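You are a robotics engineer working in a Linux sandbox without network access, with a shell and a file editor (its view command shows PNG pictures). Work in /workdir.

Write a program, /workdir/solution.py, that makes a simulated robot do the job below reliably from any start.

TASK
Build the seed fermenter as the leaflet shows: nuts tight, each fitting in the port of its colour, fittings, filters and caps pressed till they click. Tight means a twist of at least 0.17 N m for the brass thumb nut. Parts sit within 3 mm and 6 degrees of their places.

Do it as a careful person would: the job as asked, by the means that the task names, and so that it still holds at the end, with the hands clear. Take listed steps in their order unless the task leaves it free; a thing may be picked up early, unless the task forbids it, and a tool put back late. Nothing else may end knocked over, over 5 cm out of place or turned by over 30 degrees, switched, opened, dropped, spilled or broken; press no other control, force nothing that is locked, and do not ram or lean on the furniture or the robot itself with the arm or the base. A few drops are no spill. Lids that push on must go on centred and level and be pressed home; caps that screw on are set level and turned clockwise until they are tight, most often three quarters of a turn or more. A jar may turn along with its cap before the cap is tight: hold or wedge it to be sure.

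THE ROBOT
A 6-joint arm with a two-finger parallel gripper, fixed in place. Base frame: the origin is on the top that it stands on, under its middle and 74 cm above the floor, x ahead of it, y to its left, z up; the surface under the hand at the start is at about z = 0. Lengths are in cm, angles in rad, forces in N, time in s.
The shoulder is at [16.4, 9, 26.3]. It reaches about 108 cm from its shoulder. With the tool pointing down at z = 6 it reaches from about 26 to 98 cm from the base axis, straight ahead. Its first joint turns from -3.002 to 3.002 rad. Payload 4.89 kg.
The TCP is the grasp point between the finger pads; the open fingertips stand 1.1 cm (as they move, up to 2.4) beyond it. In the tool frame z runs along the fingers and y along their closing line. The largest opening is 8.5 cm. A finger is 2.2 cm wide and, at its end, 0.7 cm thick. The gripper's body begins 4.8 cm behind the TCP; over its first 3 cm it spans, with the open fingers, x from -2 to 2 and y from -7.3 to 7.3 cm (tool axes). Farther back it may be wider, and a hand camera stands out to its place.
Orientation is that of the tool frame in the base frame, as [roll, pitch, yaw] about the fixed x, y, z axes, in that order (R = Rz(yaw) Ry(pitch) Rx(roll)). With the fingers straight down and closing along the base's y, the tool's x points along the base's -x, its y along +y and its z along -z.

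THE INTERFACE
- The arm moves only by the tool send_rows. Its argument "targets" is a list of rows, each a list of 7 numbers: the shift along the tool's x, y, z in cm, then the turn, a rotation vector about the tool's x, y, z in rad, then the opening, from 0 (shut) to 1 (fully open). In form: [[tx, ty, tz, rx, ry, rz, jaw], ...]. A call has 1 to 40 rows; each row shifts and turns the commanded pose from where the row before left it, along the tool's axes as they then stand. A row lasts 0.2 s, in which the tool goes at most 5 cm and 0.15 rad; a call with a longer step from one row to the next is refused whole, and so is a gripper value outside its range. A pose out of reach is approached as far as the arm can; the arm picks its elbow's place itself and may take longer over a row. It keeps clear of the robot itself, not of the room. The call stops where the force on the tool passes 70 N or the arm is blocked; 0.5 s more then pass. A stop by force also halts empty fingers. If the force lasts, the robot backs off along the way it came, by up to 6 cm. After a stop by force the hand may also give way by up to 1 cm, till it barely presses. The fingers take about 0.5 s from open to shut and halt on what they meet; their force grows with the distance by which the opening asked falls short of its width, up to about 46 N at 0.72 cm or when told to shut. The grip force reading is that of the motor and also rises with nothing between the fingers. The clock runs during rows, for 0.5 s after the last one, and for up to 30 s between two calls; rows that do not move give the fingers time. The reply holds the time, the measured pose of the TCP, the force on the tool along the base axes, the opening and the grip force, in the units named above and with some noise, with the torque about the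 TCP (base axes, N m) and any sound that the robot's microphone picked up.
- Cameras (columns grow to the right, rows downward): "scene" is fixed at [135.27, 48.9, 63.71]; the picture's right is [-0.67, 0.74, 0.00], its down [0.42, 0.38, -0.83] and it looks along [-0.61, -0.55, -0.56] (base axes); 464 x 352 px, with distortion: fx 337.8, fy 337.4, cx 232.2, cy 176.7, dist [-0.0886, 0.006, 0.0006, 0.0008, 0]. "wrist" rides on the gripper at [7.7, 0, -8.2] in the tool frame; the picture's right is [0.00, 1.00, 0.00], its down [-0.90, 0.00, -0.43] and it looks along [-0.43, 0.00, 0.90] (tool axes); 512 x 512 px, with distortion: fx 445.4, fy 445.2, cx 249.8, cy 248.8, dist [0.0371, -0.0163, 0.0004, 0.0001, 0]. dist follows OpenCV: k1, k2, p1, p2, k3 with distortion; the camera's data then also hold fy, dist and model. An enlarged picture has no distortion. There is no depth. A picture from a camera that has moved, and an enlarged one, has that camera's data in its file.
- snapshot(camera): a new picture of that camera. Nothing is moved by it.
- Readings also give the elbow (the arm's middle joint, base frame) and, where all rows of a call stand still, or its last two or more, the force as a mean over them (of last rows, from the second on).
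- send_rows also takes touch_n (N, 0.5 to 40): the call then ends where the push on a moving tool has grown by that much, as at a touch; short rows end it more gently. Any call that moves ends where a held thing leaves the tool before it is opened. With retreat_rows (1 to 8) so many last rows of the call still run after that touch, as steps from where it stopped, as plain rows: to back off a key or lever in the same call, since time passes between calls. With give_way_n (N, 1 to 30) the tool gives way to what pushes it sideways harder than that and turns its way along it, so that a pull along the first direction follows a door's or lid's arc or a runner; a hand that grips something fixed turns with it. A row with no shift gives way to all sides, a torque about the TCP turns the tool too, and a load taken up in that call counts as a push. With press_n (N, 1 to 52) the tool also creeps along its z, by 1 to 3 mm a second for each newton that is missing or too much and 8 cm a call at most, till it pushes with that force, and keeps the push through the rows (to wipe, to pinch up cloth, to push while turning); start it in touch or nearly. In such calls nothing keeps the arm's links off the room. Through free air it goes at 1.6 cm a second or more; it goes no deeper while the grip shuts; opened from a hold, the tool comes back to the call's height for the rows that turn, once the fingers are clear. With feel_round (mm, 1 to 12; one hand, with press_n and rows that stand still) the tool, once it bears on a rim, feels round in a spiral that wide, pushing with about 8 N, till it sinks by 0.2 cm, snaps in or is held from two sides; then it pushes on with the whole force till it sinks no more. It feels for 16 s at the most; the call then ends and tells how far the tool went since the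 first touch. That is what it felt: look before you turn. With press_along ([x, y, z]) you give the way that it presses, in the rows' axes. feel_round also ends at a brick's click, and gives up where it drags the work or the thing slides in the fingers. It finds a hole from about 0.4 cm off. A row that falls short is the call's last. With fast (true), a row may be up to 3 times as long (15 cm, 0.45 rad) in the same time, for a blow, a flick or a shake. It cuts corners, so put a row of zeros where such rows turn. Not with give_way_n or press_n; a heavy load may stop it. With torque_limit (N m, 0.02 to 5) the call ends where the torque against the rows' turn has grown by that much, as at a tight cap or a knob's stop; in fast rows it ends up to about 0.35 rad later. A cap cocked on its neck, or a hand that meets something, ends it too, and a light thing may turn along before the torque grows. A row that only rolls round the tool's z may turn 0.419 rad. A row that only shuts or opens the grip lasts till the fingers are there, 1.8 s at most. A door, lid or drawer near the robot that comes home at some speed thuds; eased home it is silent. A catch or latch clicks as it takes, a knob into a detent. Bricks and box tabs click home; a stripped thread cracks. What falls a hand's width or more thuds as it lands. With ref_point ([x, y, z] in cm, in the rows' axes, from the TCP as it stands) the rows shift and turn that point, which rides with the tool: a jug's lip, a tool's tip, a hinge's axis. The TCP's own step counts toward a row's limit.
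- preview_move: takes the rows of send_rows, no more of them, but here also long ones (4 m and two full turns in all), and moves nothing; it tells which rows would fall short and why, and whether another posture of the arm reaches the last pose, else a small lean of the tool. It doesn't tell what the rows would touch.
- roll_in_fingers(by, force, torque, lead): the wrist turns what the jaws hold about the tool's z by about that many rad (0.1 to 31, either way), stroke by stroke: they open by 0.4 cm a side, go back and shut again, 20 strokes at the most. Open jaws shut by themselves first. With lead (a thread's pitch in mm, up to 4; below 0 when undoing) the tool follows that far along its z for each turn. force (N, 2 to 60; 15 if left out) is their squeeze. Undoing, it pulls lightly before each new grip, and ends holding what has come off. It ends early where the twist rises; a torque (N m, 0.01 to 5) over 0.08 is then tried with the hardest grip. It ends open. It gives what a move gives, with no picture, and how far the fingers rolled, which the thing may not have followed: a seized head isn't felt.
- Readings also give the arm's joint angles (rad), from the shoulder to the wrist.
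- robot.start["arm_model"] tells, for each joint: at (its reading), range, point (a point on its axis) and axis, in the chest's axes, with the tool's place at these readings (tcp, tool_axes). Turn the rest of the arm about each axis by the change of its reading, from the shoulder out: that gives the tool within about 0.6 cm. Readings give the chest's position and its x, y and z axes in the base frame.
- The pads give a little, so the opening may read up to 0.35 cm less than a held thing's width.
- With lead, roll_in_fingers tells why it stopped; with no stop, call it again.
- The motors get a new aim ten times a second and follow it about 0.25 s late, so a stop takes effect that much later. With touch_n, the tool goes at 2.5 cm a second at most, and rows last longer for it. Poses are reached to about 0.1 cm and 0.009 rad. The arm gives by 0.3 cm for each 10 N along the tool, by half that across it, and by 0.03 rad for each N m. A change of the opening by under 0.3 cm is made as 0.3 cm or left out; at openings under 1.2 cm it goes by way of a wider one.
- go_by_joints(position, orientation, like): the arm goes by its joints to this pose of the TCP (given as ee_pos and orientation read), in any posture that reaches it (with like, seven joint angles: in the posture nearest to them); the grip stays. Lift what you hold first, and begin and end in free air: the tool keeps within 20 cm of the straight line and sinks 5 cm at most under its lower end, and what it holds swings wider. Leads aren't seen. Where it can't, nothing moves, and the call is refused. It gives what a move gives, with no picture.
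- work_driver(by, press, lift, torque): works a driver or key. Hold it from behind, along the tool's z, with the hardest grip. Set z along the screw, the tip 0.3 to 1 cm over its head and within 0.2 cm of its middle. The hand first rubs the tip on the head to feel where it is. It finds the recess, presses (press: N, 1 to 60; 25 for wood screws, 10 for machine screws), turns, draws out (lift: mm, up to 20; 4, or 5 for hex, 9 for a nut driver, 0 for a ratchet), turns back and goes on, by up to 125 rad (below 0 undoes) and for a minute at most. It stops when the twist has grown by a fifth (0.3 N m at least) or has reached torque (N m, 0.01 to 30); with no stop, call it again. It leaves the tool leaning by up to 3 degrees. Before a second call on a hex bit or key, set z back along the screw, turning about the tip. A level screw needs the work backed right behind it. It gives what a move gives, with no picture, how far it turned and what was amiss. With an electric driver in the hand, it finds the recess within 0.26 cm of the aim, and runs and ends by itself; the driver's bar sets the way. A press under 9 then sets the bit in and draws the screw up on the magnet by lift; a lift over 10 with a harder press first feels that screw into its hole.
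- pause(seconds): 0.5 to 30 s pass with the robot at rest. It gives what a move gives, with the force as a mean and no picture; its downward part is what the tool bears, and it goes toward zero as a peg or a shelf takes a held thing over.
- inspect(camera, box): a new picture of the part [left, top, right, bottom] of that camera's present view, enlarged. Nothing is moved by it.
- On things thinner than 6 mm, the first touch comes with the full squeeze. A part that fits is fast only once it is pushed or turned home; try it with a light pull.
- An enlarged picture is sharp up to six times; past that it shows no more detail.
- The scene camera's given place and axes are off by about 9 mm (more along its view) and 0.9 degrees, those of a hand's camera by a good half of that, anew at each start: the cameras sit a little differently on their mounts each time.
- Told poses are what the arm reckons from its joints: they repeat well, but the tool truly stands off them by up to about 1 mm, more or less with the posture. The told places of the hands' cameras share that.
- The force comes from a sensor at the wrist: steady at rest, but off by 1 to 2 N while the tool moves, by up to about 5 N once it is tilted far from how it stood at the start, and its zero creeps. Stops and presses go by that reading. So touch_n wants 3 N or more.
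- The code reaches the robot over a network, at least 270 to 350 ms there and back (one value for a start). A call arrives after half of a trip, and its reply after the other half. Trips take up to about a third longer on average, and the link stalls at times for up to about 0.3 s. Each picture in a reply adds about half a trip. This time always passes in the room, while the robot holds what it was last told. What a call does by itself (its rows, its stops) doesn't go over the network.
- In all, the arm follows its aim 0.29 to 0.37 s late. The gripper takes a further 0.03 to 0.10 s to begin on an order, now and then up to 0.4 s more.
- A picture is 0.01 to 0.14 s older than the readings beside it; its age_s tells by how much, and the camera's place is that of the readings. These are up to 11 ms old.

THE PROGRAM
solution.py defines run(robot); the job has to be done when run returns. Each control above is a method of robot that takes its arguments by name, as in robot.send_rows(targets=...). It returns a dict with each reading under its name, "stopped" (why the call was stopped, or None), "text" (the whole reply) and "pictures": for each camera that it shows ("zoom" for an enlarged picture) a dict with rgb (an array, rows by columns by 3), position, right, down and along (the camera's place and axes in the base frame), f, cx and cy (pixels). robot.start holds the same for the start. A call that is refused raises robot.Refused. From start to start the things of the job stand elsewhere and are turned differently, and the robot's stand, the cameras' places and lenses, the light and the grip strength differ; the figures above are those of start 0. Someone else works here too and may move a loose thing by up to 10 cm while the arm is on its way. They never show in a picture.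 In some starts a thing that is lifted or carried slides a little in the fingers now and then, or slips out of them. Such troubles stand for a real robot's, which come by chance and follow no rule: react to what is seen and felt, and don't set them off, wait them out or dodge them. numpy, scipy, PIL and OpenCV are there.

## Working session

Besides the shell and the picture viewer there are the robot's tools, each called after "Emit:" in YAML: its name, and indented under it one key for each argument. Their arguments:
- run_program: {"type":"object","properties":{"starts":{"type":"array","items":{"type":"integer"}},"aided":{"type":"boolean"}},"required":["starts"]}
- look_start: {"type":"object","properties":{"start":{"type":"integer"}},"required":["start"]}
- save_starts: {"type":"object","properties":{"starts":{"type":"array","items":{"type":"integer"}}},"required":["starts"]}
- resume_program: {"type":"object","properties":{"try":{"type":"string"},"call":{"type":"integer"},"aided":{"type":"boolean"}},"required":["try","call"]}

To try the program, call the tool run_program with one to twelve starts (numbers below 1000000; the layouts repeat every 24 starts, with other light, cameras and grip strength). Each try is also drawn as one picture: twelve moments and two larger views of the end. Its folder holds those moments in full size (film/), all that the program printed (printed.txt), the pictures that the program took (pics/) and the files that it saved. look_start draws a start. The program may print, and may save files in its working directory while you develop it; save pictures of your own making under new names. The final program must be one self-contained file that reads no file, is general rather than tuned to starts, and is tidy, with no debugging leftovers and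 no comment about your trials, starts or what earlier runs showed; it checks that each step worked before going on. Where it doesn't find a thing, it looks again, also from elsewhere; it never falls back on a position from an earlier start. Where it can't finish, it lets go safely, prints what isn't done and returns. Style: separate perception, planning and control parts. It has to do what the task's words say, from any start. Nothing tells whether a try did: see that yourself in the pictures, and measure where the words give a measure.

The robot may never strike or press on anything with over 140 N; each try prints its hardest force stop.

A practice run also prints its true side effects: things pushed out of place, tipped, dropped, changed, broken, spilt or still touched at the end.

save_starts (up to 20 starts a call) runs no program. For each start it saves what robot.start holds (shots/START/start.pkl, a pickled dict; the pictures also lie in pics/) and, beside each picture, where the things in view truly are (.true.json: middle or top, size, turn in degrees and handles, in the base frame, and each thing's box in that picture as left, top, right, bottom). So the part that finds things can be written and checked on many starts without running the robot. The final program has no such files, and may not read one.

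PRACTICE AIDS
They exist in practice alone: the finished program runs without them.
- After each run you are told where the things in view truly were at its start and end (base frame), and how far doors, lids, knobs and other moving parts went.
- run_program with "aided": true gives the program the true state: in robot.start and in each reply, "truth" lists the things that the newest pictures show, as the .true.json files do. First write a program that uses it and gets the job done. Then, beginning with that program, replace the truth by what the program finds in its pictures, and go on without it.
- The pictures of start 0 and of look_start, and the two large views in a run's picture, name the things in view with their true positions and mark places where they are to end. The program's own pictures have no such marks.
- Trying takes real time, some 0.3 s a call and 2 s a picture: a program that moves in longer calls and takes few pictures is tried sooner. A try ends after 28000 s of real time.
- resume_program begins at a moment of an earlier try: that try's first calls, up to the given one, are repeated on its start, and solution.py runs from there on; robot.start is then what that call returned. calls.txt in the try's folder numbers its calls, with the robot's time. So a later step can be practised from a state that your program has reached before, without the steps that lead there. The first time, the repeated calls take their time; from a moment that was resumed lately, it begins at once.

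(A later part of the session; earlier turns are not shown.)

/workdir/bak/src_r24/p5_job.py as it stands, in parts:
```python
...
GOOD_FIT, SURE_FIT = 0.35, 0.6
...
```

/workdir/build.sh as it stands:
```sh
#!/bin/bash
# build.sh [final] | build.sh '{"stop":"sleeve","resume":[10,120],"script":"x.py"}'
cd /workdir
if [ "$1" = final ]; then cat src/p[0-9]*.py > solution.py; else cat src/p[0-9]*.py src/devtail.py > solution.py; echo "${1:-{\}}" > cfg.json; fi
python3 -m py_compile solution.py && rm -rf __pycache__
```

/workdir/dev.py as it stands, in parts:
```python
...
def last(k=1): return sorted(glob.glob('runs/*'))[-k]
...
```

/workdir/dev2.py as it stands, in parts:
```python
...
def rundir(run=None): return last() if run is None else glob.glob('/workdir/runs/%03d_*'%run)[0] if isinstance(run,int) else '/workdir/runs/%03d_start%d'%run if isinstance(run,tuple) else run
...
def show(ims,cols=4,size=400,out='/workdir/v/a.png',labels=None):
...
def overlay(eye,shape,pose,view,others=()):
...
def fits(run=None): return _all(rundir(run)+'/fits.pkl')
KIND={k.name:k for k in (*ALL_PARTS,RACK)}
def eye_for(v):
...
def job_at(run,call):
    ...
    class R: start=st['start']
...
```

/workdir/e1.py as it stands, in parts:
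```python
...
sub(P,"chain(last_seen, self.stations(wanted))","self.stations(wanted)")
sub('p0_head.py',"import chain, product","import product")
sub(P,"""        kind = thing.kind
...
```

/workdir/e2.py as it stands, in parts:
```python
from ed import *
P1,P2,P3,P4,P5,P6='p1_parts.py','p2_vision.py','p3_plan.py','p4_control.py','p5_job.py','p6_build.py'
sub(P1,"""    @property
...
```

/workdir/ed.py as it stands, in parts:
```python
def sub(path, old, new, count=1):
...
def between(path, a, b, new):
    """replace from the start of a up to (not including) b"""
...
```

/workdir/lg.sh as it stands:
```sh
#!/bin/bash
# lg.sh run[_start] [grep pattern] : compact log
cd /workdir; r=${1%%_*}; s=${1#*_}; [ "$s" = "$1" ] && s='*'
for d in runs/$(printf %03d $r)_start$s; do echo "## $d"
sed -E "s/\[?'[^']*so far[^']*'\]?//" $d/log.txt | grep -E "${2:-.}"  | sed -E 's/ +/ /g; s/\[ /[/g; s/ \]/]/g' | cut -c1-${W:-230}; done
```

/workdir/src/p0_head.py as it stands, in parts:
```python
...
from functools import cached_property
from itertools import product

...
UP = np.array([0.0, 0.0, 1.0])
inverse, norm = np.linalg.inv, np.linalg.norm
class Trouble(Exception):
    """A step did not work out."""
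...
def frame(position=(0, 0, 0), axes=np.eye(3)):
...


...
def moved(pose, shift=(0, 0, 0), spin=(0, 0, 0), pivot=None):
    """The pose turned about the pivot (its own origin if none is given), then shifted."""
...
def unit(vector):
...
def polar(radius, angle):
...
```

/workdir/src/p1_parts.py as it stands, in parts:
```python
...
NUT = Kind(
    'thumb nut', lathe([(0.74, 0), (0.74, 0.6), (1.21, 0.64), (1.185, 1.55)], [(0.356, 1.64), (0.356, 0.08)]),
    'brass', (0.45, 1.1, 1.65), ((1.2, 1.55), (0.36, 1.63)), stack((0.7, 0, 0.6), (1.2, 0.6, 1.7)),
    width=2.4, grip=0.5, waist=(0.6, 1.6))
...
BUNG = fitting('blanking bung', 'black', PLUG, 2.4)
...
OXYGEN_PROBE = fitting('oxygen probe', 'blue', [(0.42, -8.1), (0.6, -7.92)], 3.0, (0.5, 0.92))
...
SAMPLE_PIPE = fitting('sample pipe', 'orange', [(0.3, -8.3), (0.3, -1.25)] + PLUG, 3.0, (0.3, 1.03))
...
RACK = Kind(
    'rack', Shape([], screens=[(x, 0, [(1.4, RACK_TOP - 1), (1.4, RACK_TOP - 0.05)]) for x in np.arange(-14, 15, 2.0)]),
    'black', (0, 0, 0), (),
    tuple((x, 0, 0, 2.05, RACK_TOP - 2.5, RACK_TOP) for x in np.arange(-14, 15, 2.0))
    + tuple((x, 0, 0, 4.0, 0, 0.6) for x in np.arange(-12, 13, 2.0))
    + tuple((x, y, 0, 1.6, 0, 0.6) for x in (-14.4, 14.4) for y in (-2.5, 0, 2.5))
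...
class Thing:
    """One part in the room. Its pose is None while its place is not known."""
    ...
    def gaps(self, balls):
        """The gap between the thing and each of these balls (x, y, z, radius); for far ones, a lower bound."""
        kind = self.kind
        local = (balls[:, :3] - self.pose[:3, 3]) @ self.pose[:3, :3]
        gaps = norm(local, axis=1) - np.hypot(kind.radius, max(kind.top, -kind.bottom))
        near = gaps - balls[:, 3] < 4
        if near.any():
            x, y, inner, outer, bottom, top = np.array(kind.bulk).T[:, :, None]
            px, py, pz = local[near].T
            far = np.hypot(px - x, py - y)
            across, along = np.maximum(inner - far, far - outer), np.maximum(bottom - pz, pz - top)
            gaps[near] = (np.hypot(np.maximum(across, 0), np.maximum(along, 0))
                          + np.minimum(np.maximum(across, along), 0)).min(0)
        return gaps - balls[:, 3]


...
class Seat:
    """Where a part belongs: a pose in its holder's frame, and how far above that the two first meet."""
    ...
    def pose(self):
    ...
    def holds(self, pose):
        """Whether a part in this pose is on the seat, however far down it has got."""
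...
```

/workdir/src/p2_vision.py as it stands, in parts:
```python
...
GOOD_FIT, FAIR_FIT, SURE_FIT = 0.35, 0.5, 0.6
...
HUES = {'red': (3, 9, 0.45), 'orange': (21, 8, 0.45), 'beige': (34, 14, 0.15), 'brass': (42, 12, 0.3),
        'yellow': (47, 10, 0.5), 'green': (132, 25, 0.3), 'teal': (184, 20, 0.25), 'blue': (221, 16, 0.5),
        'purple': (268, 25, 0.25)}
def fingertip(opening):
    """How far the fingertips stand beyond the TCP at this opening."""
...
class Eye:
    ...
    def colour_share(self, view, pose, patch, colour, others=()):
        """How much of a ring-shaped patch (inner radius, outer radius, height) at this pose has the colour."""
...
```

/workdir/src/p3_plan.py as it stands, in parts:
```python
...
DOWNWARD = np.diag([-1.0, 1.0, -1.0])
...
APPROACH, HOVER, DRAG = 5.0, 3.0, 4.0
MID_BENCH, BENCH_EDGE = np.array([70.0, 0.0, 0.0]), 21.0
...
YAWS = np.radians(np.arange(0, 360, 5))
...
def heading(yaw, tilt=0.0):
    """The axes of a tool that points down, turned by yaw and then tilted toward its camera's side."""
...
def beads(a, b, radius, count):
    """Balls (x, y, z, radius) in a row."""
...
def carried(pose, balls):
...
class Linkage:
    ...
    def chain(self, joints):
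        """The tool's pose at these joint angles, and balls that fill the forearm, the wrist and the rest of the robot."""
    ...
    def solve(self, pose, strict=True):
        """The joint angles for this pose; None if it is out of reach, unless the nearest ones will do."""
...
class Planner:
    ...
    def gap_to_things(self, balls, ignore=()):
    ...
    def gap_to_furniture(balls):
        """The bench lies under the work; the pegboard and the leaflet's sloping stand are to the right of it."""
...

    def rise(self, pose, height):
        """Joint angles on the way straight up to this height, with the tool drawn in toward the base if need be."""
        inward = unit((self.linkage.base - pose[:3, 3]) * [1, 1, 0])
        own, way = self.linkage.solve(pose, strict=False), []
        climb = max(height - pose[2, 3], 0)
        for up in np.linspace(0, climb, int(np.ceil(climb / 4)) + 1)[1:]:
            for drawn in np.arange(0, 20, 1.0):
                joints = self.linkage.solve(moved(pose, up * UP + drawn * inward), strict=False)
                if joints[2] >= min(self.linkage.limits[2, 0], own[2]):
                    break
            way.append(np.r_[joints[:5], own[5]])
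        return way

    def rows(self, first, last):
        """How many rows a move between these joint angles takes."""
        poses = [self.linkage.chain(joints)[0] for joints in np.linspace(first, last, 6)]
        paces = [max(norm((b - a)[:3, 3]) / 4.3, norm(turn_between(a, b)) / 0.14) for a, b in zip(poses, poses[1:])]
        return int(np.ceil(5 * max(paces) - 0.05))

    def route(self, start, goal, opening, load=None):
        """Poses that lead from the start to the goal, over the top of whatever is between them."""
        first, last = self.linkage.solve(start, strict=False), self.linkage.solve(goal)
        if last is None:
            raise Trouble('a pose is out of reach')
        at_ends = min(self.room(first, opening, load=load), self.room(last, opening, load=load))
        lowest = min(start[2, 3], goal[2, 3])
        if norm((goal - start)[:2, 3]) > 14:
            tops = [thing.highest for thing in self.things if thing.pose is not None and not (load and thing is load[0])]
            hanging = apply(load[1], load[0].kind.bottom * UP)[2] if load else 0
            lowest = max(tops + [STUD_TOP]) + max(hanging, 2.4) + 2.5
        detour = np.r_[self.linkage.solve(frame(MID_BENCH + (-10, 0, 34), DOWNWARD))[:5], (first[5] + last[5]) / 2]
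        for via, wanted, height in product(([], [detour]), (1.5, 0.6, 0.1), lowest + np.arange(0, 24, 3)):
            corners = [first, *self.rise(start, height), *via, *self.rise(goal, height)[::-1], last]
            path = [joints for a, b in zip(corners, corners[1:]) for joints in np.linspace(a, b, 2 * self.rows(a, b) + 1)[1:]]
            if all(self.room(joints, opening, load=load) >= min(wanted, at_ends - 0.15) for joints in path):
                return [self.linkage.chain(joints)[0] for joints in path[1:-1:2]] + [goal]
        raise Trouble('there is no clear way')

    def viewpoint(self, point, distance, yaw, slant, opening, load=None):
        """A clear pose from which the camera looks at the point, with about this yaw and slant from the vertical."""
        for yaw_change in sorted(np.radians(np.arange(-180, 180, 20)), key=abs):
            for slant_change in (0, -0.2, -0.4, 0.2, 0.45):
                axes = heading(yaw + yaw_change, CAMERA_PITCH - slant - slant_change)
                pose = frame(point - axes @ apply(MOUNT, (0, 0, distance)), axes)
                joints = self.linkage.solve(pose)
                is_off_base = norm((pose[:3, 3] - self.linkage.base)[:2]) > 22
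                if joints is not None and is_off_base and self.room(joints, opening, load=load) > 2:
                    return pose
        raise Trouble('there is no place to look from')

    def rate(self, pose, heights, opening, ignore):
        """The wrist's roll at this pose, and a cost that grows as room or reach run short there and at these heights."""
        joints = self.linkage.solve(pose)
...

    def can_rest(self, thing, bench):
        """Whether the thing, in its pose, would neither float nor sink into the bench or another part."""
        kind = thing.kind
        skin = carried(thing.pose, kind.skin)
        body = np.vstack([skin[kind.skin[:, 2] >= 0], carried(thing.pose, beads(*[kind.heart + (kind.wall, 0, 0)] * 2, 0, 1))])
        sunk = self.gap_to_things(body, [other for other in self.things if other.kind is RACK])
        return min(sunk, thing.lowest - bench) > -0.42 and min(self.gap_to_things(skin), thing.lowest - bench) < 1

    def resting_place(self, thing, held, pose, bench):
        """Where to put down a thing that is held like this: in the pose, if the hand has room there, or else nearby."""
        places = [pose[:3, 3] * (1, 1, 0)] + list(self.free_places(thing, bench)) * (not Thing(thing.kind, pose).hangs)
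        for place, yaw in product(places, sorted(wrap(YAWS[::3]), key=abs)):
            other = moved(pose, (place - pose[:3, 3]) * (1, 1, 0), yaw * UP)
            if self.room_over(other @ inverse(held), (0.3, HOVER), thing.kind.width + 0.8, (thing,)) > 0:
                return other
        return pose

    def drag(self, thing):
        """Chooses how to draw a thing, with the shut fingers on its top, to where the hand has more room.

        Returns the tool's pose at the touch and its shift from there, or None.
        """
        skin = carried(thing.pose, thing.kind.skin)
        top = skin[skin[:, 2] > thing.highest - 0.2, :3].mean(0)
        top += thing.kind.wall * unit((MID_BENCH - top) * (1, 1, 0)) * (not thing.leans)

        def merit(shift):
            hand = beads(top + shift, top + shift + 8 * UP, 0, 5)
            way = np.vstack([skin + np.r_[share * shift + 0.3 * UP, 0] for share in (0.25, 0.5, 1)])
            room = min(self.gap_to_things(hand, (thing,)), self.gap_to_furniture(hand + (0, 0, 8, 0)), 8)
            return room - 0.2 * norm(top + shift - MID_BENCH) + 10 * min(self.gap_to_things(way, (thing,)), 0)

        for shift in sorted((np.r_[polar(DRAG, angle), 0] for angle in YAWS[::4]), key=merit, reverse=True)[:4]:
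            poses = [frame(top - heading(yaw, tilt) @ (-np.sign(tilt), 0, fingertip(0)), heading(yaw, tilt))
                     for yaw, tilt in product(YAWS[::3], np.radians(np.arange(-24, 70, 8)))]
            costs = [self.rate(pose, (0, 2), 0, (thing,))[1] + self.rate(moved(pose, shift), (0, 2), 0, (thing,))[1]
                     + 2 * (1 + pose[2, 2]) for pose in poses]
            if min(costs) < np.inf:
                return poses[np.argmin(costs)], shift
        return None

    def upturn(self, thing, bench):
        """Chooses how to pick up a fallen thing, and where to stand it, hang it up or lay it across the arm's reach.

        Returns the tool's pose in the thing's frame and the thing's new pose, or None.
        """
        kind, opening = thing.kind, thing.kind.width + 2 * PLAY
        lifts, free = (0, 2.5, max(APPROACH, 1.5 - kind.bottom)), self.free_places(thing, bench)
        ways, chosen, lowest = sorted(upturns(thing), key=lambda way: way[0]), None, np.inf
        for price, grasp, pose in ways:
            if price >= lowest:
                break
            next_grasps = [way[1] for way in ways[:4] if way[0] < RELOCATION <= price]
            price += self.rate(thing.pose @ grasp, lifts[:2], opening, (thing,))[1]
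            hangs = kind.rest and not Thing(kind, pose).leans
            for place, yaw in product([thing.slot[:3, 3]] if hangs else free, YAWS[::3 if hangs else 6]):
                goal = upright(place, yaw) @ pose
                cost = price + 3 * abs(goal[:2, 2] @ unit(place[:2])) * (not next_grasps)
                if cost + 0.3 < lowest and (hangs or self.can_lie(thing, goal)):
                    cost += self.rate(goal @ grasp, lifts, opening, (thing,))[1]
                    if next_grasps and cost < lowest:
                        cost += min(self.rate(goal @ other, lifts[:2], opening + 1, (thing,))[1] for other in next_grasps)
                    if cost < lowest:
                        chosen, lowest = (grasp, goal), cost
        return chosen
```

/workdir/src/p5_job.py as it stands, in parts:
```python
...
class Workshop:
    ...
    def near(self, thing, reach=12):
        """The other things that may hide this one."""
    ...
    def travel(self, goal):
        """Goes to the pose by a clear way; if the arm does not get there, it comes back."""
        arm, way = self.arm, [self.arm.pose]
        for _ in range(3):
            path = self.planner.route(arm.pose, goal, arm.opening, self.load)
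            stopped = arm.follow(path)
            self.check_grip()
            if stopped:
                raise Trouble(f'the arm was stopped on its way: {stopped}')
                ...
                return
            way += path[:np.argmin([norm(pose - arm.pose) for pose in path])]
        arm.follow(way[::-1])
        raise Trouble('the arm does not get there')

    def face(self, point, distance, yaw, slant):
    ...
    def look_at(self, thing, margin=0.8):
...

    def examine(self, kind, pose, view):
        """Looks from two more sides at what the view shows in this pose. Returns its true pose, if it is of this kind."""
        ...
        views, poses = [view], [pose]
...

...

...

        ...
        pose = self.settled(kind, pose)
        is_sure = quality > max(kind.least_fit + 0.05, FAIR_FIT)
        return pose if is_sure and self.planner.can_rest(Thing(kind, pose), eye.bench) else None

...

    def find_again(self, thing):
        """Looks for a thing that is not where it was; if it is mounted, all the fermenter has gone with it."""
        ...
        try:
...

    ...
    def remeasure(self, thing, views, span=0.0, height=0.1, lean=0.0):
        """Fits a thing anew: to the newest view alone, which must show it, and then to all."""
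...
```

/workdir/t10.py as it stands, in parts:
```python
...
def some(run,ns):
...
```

```bash
cd /workdir; W=200 ./lg.sh 35_8 | awk -F'[][|]' '($2>=760 && $2<=782)' | grep -v -E 'attitudes' | cut -c1-200 | head -24; W=200 ./lg.sh 35_7 | awk -F'[][|]' '($2>=1138 && $2<=1176)' | grep  -E 'attitudes|EXAM' | cut -c1-200 | head -24;  W=200 ./lg.sh 35_3 | awk -F'[][|]' '($2>=718 && $2<=754)' | grep  -E 'attitudes|EXAM' | cut -c1-200 | head -24
```

```text
[760|4864] EXAMINE acidity probe [42.9 5.2 0.8] lean 87 low -0.25 q 0.66 [('red acidity probe', [41.8, 1.3, 0.8], 88)]
[760|4867] UPTURN acidity probe (-35, 52, '[42.8 -16.9 11.1] lean 0 low 1.01')
[763|4874] fit acidity probe [763] q 0.83 d [-0.053 -0.19 -0.013 -0.545 0.151 0.264] at [42.369 3.148 0.691 84.813 -23.303 -2.271]
[764|4875] send_rows 4 [1.45 -0.04 2.31] {'touch_n': 12} -> z 4.94 F [0.9, -0.9, 0.7] T [0.18, 0.15, -0.14] o 2.85 g 0.0 
[765|4876] send_rows 6 [1.3 -0.01 1.9] {'touch_n': 6} -> z 4.45 F [-0.3, -1.0, 2.8] T [0.18, 0.09, -0.08] o 2.89 g 0.1 stopped in row 3: the force on the tool changed by as much as was aske 
[765|4876] !! TROUBLE the acidity probe is not where it was
[775|4965] EXAMINE acidity probe [43. 5.2 0.8] lean 89 low -0.07 q 0.67 [('red acidity probe', [41.8, 1.3, 0.8], 88)]
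[775|4966] UPTURN acidity probe (-40, 49, '[42.8 -16.9 11.1] lean 0 low 1.01')
[778|4971] fit acidity probe [778] q 0.77 d [-0.029 0.044 -0.027 0.639 -0.174 -0.172] at [42.413 3.33 0.754 84.97 -23.329 -6.858]
[779|4972] send_rows 4 [1.8 -0.09 2.21] {'touch_n': 12} -> z 4.89 F [1.0, -0.6, 1.3] T [0.22, 0.17, -0.18] o 2.85 g 0.0 
[780|4973] send_rows 6 [1.35 0. 1.67] {'touch_n': 6} -> z 4.20 F [0.5, -2.0, 1.9] T [0.29, 0.17, -0.16] o 2.89 g 0.0 stopped in row 4: the force on the tool changed by as much as was aske 
[780|4973] !! TROUBLE the acidity probe is not where it was
[1145|5654] attitudes 1145 [65. -23.8 0.8] [65.3 -24. 0.7] lean 88 low -0.15 ev 15 17s
[1147|5668] attitudes 1147 [64.7 -23.5 1.3] [65.4 -22.6 1.4] lean 62 low -4.09 ev 7 10s
[1149|5698] attitudes 1149 [64.9 -23.6 0.7] [65.6 -24.2 0.8] lean 60 low -4.86 ev 11 24s
[1149|5698] EXAMINE sample pipe None q 0.38 [('orange sample pipe', [62.3, -20.9, 0.9], 90)]
[1152|5728] attitudes 1152 [64.9 -23.6 0.8] [65.2 -23.9 0.8] lean 90 low -0.05 ev 33 21s
[1154|5745] attitudes 1154 [64.9 -23.6 0.7] [65.5 -23.4 1.] lean 62 low -4.44 ev 13 12s
[1156|5771] attitudes 1156 [63.9 -23.3 0.3] [65.2 -23.8 0.1] lean 91 low -0.77 ev 17 20s
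[1156|5773] EXAMINE sample pipe None q 0.37 [('orange sample pipe', [62.3, -20.9, 0.9], 90)]
[725|3845] attitudes 725 [40. -14.1 0.8] [40. -13.9 0.8] lean 88 low -0.10 ev 16 32s
[727|3858] attitudes 727 [39.8 -13.5 1.3] [39.5 -14.1 1.2] lean 89 low 0.32 ev 10 9s
[729|3888] attitudes 729 [39.8 -13.1 0.5] [39.9 -13.4 0.8] lean 91 low -0.07 ev 23 24s
[729|3888] EXAMINE temperature sensor None q 0.44 [('yellow temperature sensor', [38.2, -10.1, 1.5], 91)]
[732|3922] attitudes 732 [39.8 -14. 0.8] [39.9 -13.9 0.9] lean 86 low -0.37 ev 6 26s
[735|3952] attitudes 735 [40.1 -11.9 9.4] [39.1 -10.1 9.3] lean 29 low 0.62 ev 3 23s
[738|3979] attitudes 738 [40.4 -11.7 9.5] [39.6 -10.6 9.6] lean 26 low 0.69 ev 2 17s
```

```bash
cd /workdir; cat > a_.py <<'E'
from dev2 import *
from t10 import some
ims=[];L=[]
for r,ns in (((35,8),[760,763]),((35,7),[1145,1147,1149]),((35,3),[725,727,729])):
    V=some(r,ns); F=fits(r)
    for n in ns:
        f=[f for f in F if n in f['views']][-1]; k=KIND[f['name']]
        ims.append(overlay(eye_for(V[n]),k.whole,f['pose'],V[n],[Thing(KIND[k],p) for k,p in f['others']])); L.append('%d %d %.2f'%(r[1],n,f['q']))
show(ims,4,450,labels=L)
j=job_at((35,8),735+3) if 0 else None
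import glob
c=max(int(f[-8:-4]) for f in glob.glob(rundir((35,8))+'/ck*') if int(f[-8:-4])<760); j=job_at((35,8),c)
for t in j.shop.things:
    if t.pose is not None and not t.mounted: print(t.kind.name,t.pose[:3,3])
E
python3 a_.py
```

```text
acidity probe [ 42.778 -16.928   9.106]
oxygen probe [ 60.088 -20.601   9.106]
temperature sensor [ 47.136 -17.84    9.106]
air sparger [ 38.514 -16.013   9.106]
sample pipe [ 55.753 -19.681   9.106]
condenser [ 51.439 -18.741   9.106]
blanking bung [ 59.445 -18.409   1.434]
inlet filter [48.181  4.11  -0.044]
sample cap [42.496  1.937 -0.044]
exhaust filter [43.789  9.908 -0.044]
rack [ 51.447 -18.759  -0.044]
```

View /workdir/v/a.png

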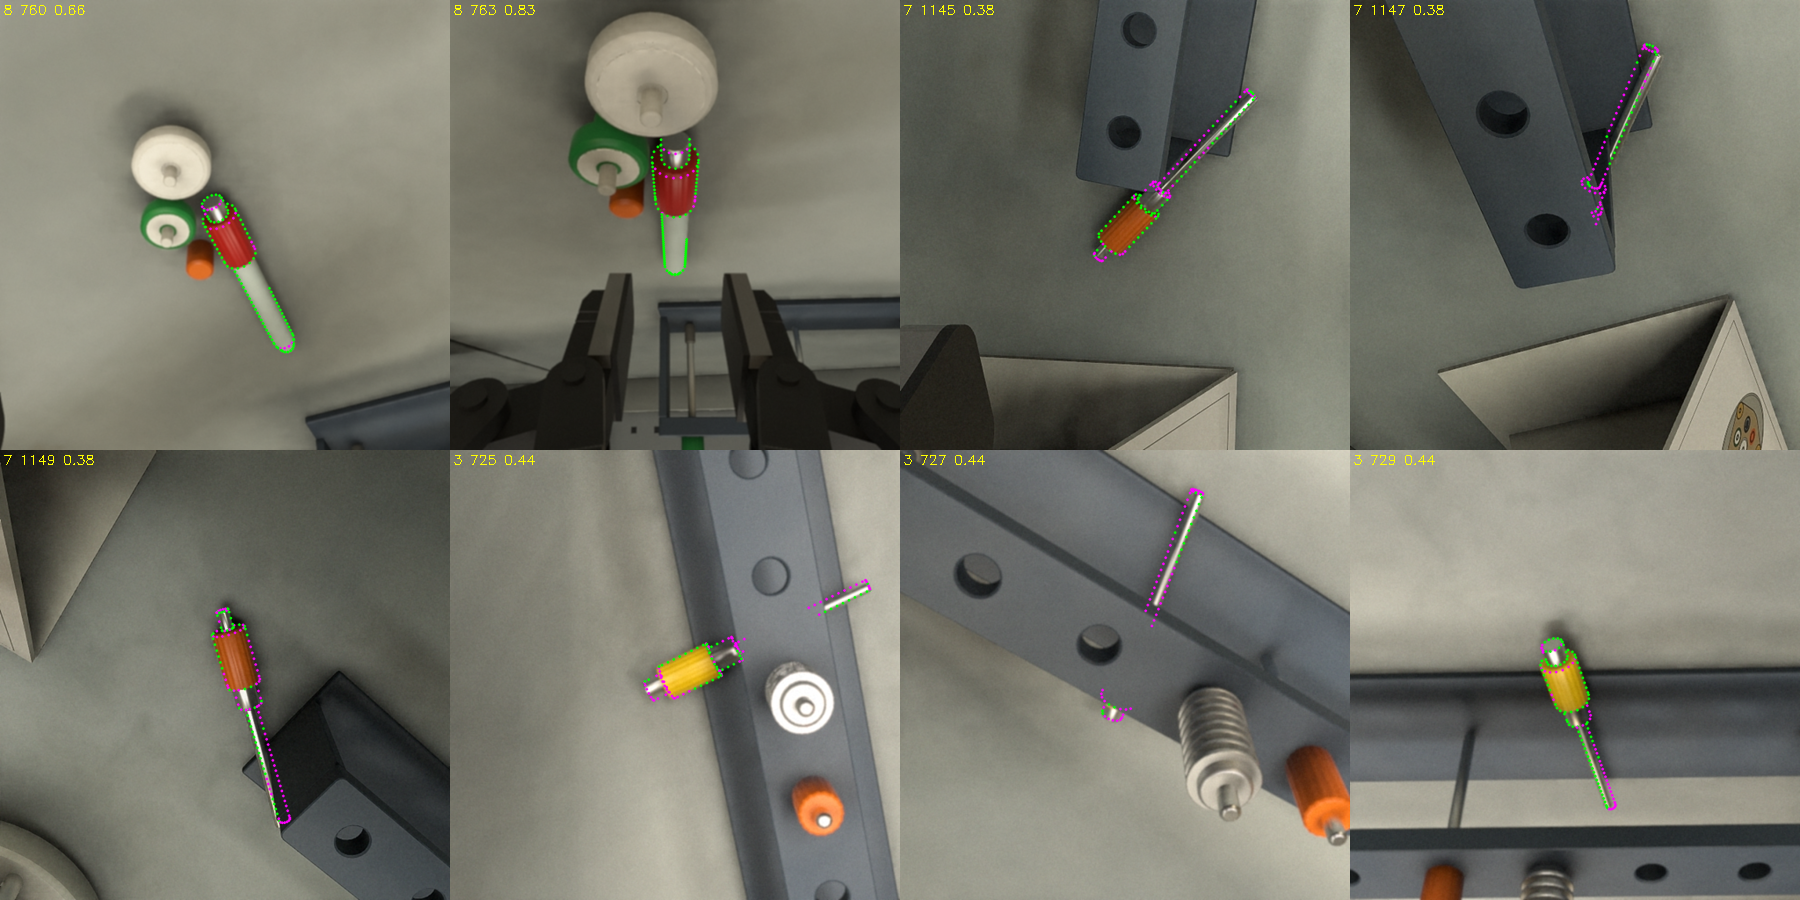

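```bash
cd /workdir; cp -r src bak/src_r35; cat ed.py; cat > e_.py <<'E'
from ed import *
sub('p1_parts.py',"across, along = np.maximum(inner - far, far - outer), np.maximum(bottom - pz, pz - top)",
"across = np.maximum(np.where(inner > 0, inner - far, -np.inf), far - outer)\n            along = np.maximum(bottom - pz, pz - top)")
between('p3_plan.py','    def can_rest(','    def resting_place(','''    def can_rest(self, thing, bench):
        """Whether the thing, in its pose, would neither float nor sink into the bench or another part."""
        kind = thing.kind
        skin, heart = carried(thing.pose, kind.skin), carried(thing.pose, np.array([(kind.wall, 0, kind.heart[2], 0)]))
        racks = [other for other in self.things if other.kind is RACK]
        is_apart = self.gap_to_things(heart, racks) > 0.2 and thing.lowest > bench - 0.42
        return is_apart and min(self.gap_to_things(skin), thing.lowest - bench) < 1

''')
between('p3_plan.py','    def rise(','    def rows(','''    def rise(self, pose, height, back=0.0):
        """Joint angles on the way from the pose up to this height, with the tool drawn in toward the base if need be.

        The tool first backs out this far along its axis.
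        """
        inward = unit((self.linkage.base - pose[:3, 3]) * [1, 1, 0])
        own, pose = self.linkage.solve(pose, strict=False), pose @ frame(-back * UP)
        way, climb = [own], max(height - pose[2, 3], 0)
        for up in np.linspace(0, climb, int(np.ceil(climb / 4)) + 1)[0 if back else 1:]:
            for drawn in np.arange(0, 20, 1.0):
                joints = self.linkage.solve(moved(pose, up * UP + drawn * inward), strict=False)
                if joints[2] >= min(self.linkage.limits[2, 0], own[2]):
                    break
            way.append(np.r_[joints[:5], own[5]])
        return way

''')
between('p3_plan.py','        detour = np.r_[','    def viewpoint(','''        detour = np.r_[self.linkage.solve(frame(MID_BENCH + (-10, 0, 34), DOWNWARD))[:5], (first[5] + last[5]) / 2]

        def path(corners):
            return [joints for a, b in zip(corners, corners[1:]) for joints in np.linspace(a, b, 2 * self.rows(a, b) + 1)[1:]]

        def is_clear(corners, wanted):
            return all(self.room(joints, opening, load=load) >= min(wanted, at_ends - 0.15) for joints in path(corners))

        def way_out(pose, height, wanted):
            """As much as is clear of a way up, for a hand that cannot rise straight to the height."""
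            ways = [self.rise(pose, height, back) for back in (0, 4, 8)]
            ways = [way[:1 + [*map(is_clear, zip(way, way[1:]), repeat(wanted)), False].index(False)] for way in ways]
            return max(ways, key=lambda way: self.linkage.chain(way[-1])[0][2, 3])

        for is_plain, via, wanted, height in product((True, False), ([], [detour]), (1.5, 0.6, 0.1), lowest + np.arange(0, 24, 3)):
            up, down = (self.rise(pose, height) if is_plain else way_out(pose, height, wanted) for pose in (start, goal))
            corners = up + via + down[::-1]
            if is_clear(corners, wanted):
                return [self.linkage.chain(joints)[0] for joints in path(corners)[1:-1:2]] + [goal]
        raise Trouble('there is no clear way')

''')
sub('p0_head.py','from itertools import product','from itertools import product, repeat')
between('p3_plan.py','    def drag(','    def upturn(','''    def drag(self, thing):
        """Chooses how the shut fingers take a thing to where the hand has more room: from behind it, or by its top.

        Returns the tool's pose at the start and its shift from there, or None.
        """
        skin = carried(thing.pose, thing.kind.skin)
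        top = skin[skin[:, 2] > thing.highest - 0.2, :3].mean(0)
        top += thing.kind.wall * unit((MID_BENCH - top) * (1, 1, 0)) * (not thing.leans)

        def merit(shift):
            hand = beads(top + shift, top + shift + 8 * UP, 0, 5)
            way = np.vstack([skin + np.r_[share * shift + 0.3 * UP, 0] for share in (0.25, 0.5, 1)])
            room = min(self.gap_to_things(hand, (thing,)), self.gap_to_furniture(hand + (0, 0, 8, 0)), 8)
            return room - 0.2 * norm(top + shift - MID_BENCH) + 10 * min(self.gap_to_things(way, (thing,)), 0)

        def behind(shift):
            line = beads(*[(*(top - far * unit(shift))[:2], thing.lowest + 0.9) for far in (0, 14)], 0, 57)
            return line[np.argmax(thing.gaps(line) > 1.5), :3]

        for shift in sorted((np.r_[polar(DRAG, angle), 0] for angle in YAWS[::4]), key=merit, reverse=True)[:4]:
            for point, ignore in [(behind(shift), ())] * bool(thing.leans) + [(top, (thing,))]:
                poses = [frame(point - heading(yaw, tilt) @ (-np.sign(tilt), 0, fingertip(0)), heading(yaw, tilt))
                         for yaw, tilt in product(YAWS[::3], np.radians(np.arange(-24, 70, 8)))]
                costs = [self.rate(pose, (0, 2), 0, ignore)[1] + self.rate(moved(pose, shift), (0, 2), 0, (thing,))[1]
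                         + 2 * (1 + pose[2, 2]) for pose in poses]
                if min(costs) < np.inf:
                    return poses[np.argmin(costs)], shift
        return None

''')
sub('p5_job.py',"""        is_sure = quality > max(kind.least_fit + 0.05, FAIR_FIT)
""","""        is_sure = quality > max(kind.least_fit, GOOD_FIT if self.has_hue(kind, pose, views) else FAIR_FIT)
""")
sub('p5_job.py',"""    def examine(self""",'''    def has_hue(self, kind, pose, views):
        """Whether the part has a colour that tells it from steel and shadows, and two of the views show it at this pose."""
        patch, others = (kind.wall, kind.wall + 0.35 * kind.width, kind.heart[2]), self.near(Thing(kind, pose))
        return kind.colour in HUES and sum(self.eye.colour_share(view, pose, patch, kind.colour, others) > 0.5 for view in views) > 1

    def examine(self''')
sub('p5_job.py',"""    def find_again(self""",'''    def knocked(self, stray):
        """The loose things round a part that went astray that are no longer where they were."""
        gone = []
        for thing in self.near(stray, 5 + stray.kind.reach):
            if not thing.mounted and not thing.hangs and thing.kind is not RACK:
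                self.face(thing.middle, 26, 0.0, 0.2)
                try:
                    self.remeasure(thing, [self.look_at(thing, 1.2)], 1.0)
                except Missing:
                    gone.append(thing)
        return gone

    def find_again(self''')
sub('p5_job.py',"""            way += path[:np.argmin([norm(pose - arm.pose) for pose in path])]
""","""            way += path[:np.argmin([norm(pose - arm.pose) for pose in path])]
            if norm(arm.push) > 10:
                break
""")
E
python3 e_.py; grep -n "def recover" -A 14 src/p6_build.py
```

```text
def sub(path, old, new, count=1):
    path='/workdir/src/'+path; s=open(path).read()
    assert old in s, (path, old[:60])
    open(path,'w').write(s.replace(old,new) if count==0 else s.replace(old,new,count))
def between(path, a, b, new):
    """replace from the start of a up to (not including) b"""
    path='/workdir/src/'+path; s=open(path).read()
    i=s.index(a); j=s.index(b,i+1) if b else len(s)
    open(path,'w').write(s[:i]+new+s[j:])
336:    def recover(self, part=None, seat=None):
337-        """Frees the hand, and looks again for whatever has gone astray: first on its seat, if it was let go there."""
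338-        self.free_hand()
339-        while self.astray:
340-            self.arm.grip(FULL_OPENING)
341-            if self.astray[0] is not part:
342-                self.shop.find_again(self.astray[0])
343-            elif not self.shop.is_on_seat(part, seat):
344-                self.shop.find_again(part)
345-                part.mounted = seat.holds(part.pose)
346-            self.astray.pop(0)
347-
348-    def attempt(self, action, *arguments):
349-        for number in range(1, ATTEMPTS + 1):
350-            try:
```

```bash
cd /workdir; cat > e_.py <<'E'
from ed import *
sub('p6_build.py',"""                part.mounted = seat.holds(part.pose)
            self.astray.pop(0)
""","""                part.mounted = seat.holds(part.pose)
                self.astray += [thing for thing in self.shop.knocked(part) if thing not in self.astray]
            self.astray.pop(0)
""")
E
python3 e_.py; cat > a_.py <<'E'
from dev2 import *
from t10 import some
import time
def ck(r,n): return max(int(f[-8:-4]) for f in glob.glob(rundir(r)+'/ck*') if int(f[-8:-4])<n)
j=job_at((35,0),759); P=j.planner; sh=j.shop
F=fits((35,0)); f=[f for f in F if f['views']==[865,868]][0]
t=sh.thing(SAMPLE_PIPE); t.pose=f['pose']
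V=some((35,0),[871]); v=V[871]
f0=[f for f in F if f['views']==[871]][0]
held=inverse(v.tool)@f0['pose']; start=v.tool
g,pose=P.upturn(t,j.eye.bench)
t.pose=f0['pose']
pose=P.resting_place(t,held,pose,j.eye.bench)
slot=Seat(Thing(RACK,pose),np.eye(4),-t.kind.bottom)
goal=slot.pose@frame((slot.entry+HOVER)*UP)@inverse(held)
t0=time.time(); R=P.route(start,goal,1.7,(t,held)); print(np.array([r[:3,3] for r in R]).round(0).tolist(),time.time()-t0)
for r,n,kind in (((35,3),435,NUT),((35,4),387,NUT),((35,6),530,BUNG),((35,7),621,BUNG),((35,8),850,OXYGEN_PROBE),((35,8),635,BUNG)):
    j=job_at(r,ck(r,n)); P=j.planner; sh=j.shop
    f=[f for f in fits(r) if n in f['views']][-1]
    t=[t for t in sh.things if t.kind is kind and not t.mounted and t.pose is not None][0]; t.pose=f['pose']
    t0=time.time(); c=P.drag(t); print(r,t.middle,c and (c[0][:3,3],c[0][:3,2],c[1]),time.time()-t0)
    if c:
        t0=time.time()
        try: R=P.route(some(r,[n])[n].tool,moved(c[0],2*UP),0); print(len(R),np.array([r[:3,3] for r in R[-5:]]).round(0).tolist(),time.time()-t0)
        except Trouble as e: print(e,time.time()-t0)
for r,ns in (((35,7),[1145,1147,1149]),((35,3),[725,727,729]),((35,0),[162,164,166]),((35,6),[686,687,689]),((35,1),[508,510,512])):
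    j=job_at(r,ck(r,ns[0])); sh=j.shop; f=[f for f in fits(r) if ns[-1] in f['views']][-1]; k=KIND[f['name']]; V=some(r,f['views']); sh.eye.bench_colour=V[ns[-1]].bench_colour
    [t for t in sh.things if t.kind is k and not t.mounted][-1].pose=None
    print(r,k.name,f['q'],sh.has_hue(k,f['pose'],V.values()),[round(sh.eye.colour_share(v,f['pose'],(k.wall,k.wall+0.35*k.width,k.heart[2]),k.colour,sh.near(Thing(k,f['pose']))),2) for v in V.values()],sh.planner.can_rest(Thing(k,f['pose']),sh.eye.bench))
E
python3 a_.py
```

```text
[[90.0, -10.0, 9.0], [88.0, -11.0, 13.0], [88.0, -11.0, 16.0], [88.0, -11.0, 20.0], [88.0, -11.0, 24.0], [88.0, -11.0, 28.0], [86.0, -12.0, 25.0], [83.0, -12.0, 23.0], [80.0, -13.0, 22.0], [77.0, -14.0, 20.0], [74.0, -15.0, 19.0], [71.0, -15.0, 19.0], [68.0, -16.0, 19.0], [65.0, -17.0, 19.0], [63.0, -18.0, 19.0], [60.0, -18.0, 20.0], [58.0, -19.0, 21.0], [56.0, -20.0, 22.0], [54.0, -21.0, 23.0]] 2.564066171646118
(35, 3) [63.828 -3.049  0.746] (array([63.579, -1.945,  3.958]), array([ 0.192, -0.718, -0.669]), array([-3.064,  2.571,  0.   ])) 2.0858490467071533
31 [[63.0, 3.0, 13.0], [63.0, 3.0, 12.0], [62.0, 4.0, 11.0], [63.0, 1.0, 9.0], [64.0, -2.0, 6.0]] 3.458653688430786
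(35, 4) [61.749 -6.294  0.764] (array([61.071, -4.992,  3.795]), array([ 0.415, -0.718, -0.559]), array([-2.   ,  3.464,  0.   ])) 4.774362564086914
42 [[58.0, 0.0, 12.0], [58.0, 1.0, 12.0], [58.0, 1.0, 10.0], [60.0, -2.0, 8.0], [61.0, -5.0, 6.0]] 2.9217491149902344
(35, 6) [ 62.559 -12.251   0.736] (array([ 62.77 , -12.152,   4.123]), array([ 0.   ,  0.276, -0.961]), array([ 0.695, -3.939,  0.   ])) 2.3719444274902344
3 [[64.0, -15.0, 12.0], [63.0, -14.0, 9.0], [63.0, -12.0, 6.0]] 0.5443792343139648
(35, 7) [71.446 -9.683  0.821] (array([72.906, -9.684,  3.789]), array([-0.829,  0.   , -0.559]), array([-0.695, -3.939,  0.   ])) 6.248318910598755
15 [[74.0, -11.0, 13.0], [73.0, -10.0, 15.0], [73.0, -10.0, 12.0], [73.0, -10.0, 9.0], [73.0, -10.0, 6.0]] 0.08512568473815918
(35, 8) [ 70.516 -10.25    0.84 ] (array([ 66.957, -10.376,   3.235]), array([-0.203,  0.352, -0.914]), array([4., 0., 0.])) 1.2035400867462158
40 [[67.0, -10.0, 20.0], [67.0, -10.0, 16.0], [67.0, -10.0, 13.0], [67.0, -10.0, 9.0], [67.0, -10.0, 5.0]] 0.6305162906646729
(35, 8) [ 60.567 -17.978   1.454] None 9.404648065567017
(35, 7) sample pipe 0.38220651415712203 True [1.0, 0.0, 0.99] True
(35, 3) temperature sensor 0.44439216497790796 True [1.0, 0.0, 0.99] True
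(35, 0) impeller 0.8478138960883113 True [1.0, 1.0, 1.0] True
(35, 6) blanking bung 0.647084762338749 False [0.0, 0.0, 0.0] False
(35, 1) thumb nut 0.6446815581295028 True [0.97, 0.96, 0.95] True
```

```bash
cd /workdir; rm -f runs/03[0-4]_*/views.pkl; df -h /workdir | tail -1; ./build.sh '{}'
```

```text
/dev/vda        252G   14G   68G  18% /
```

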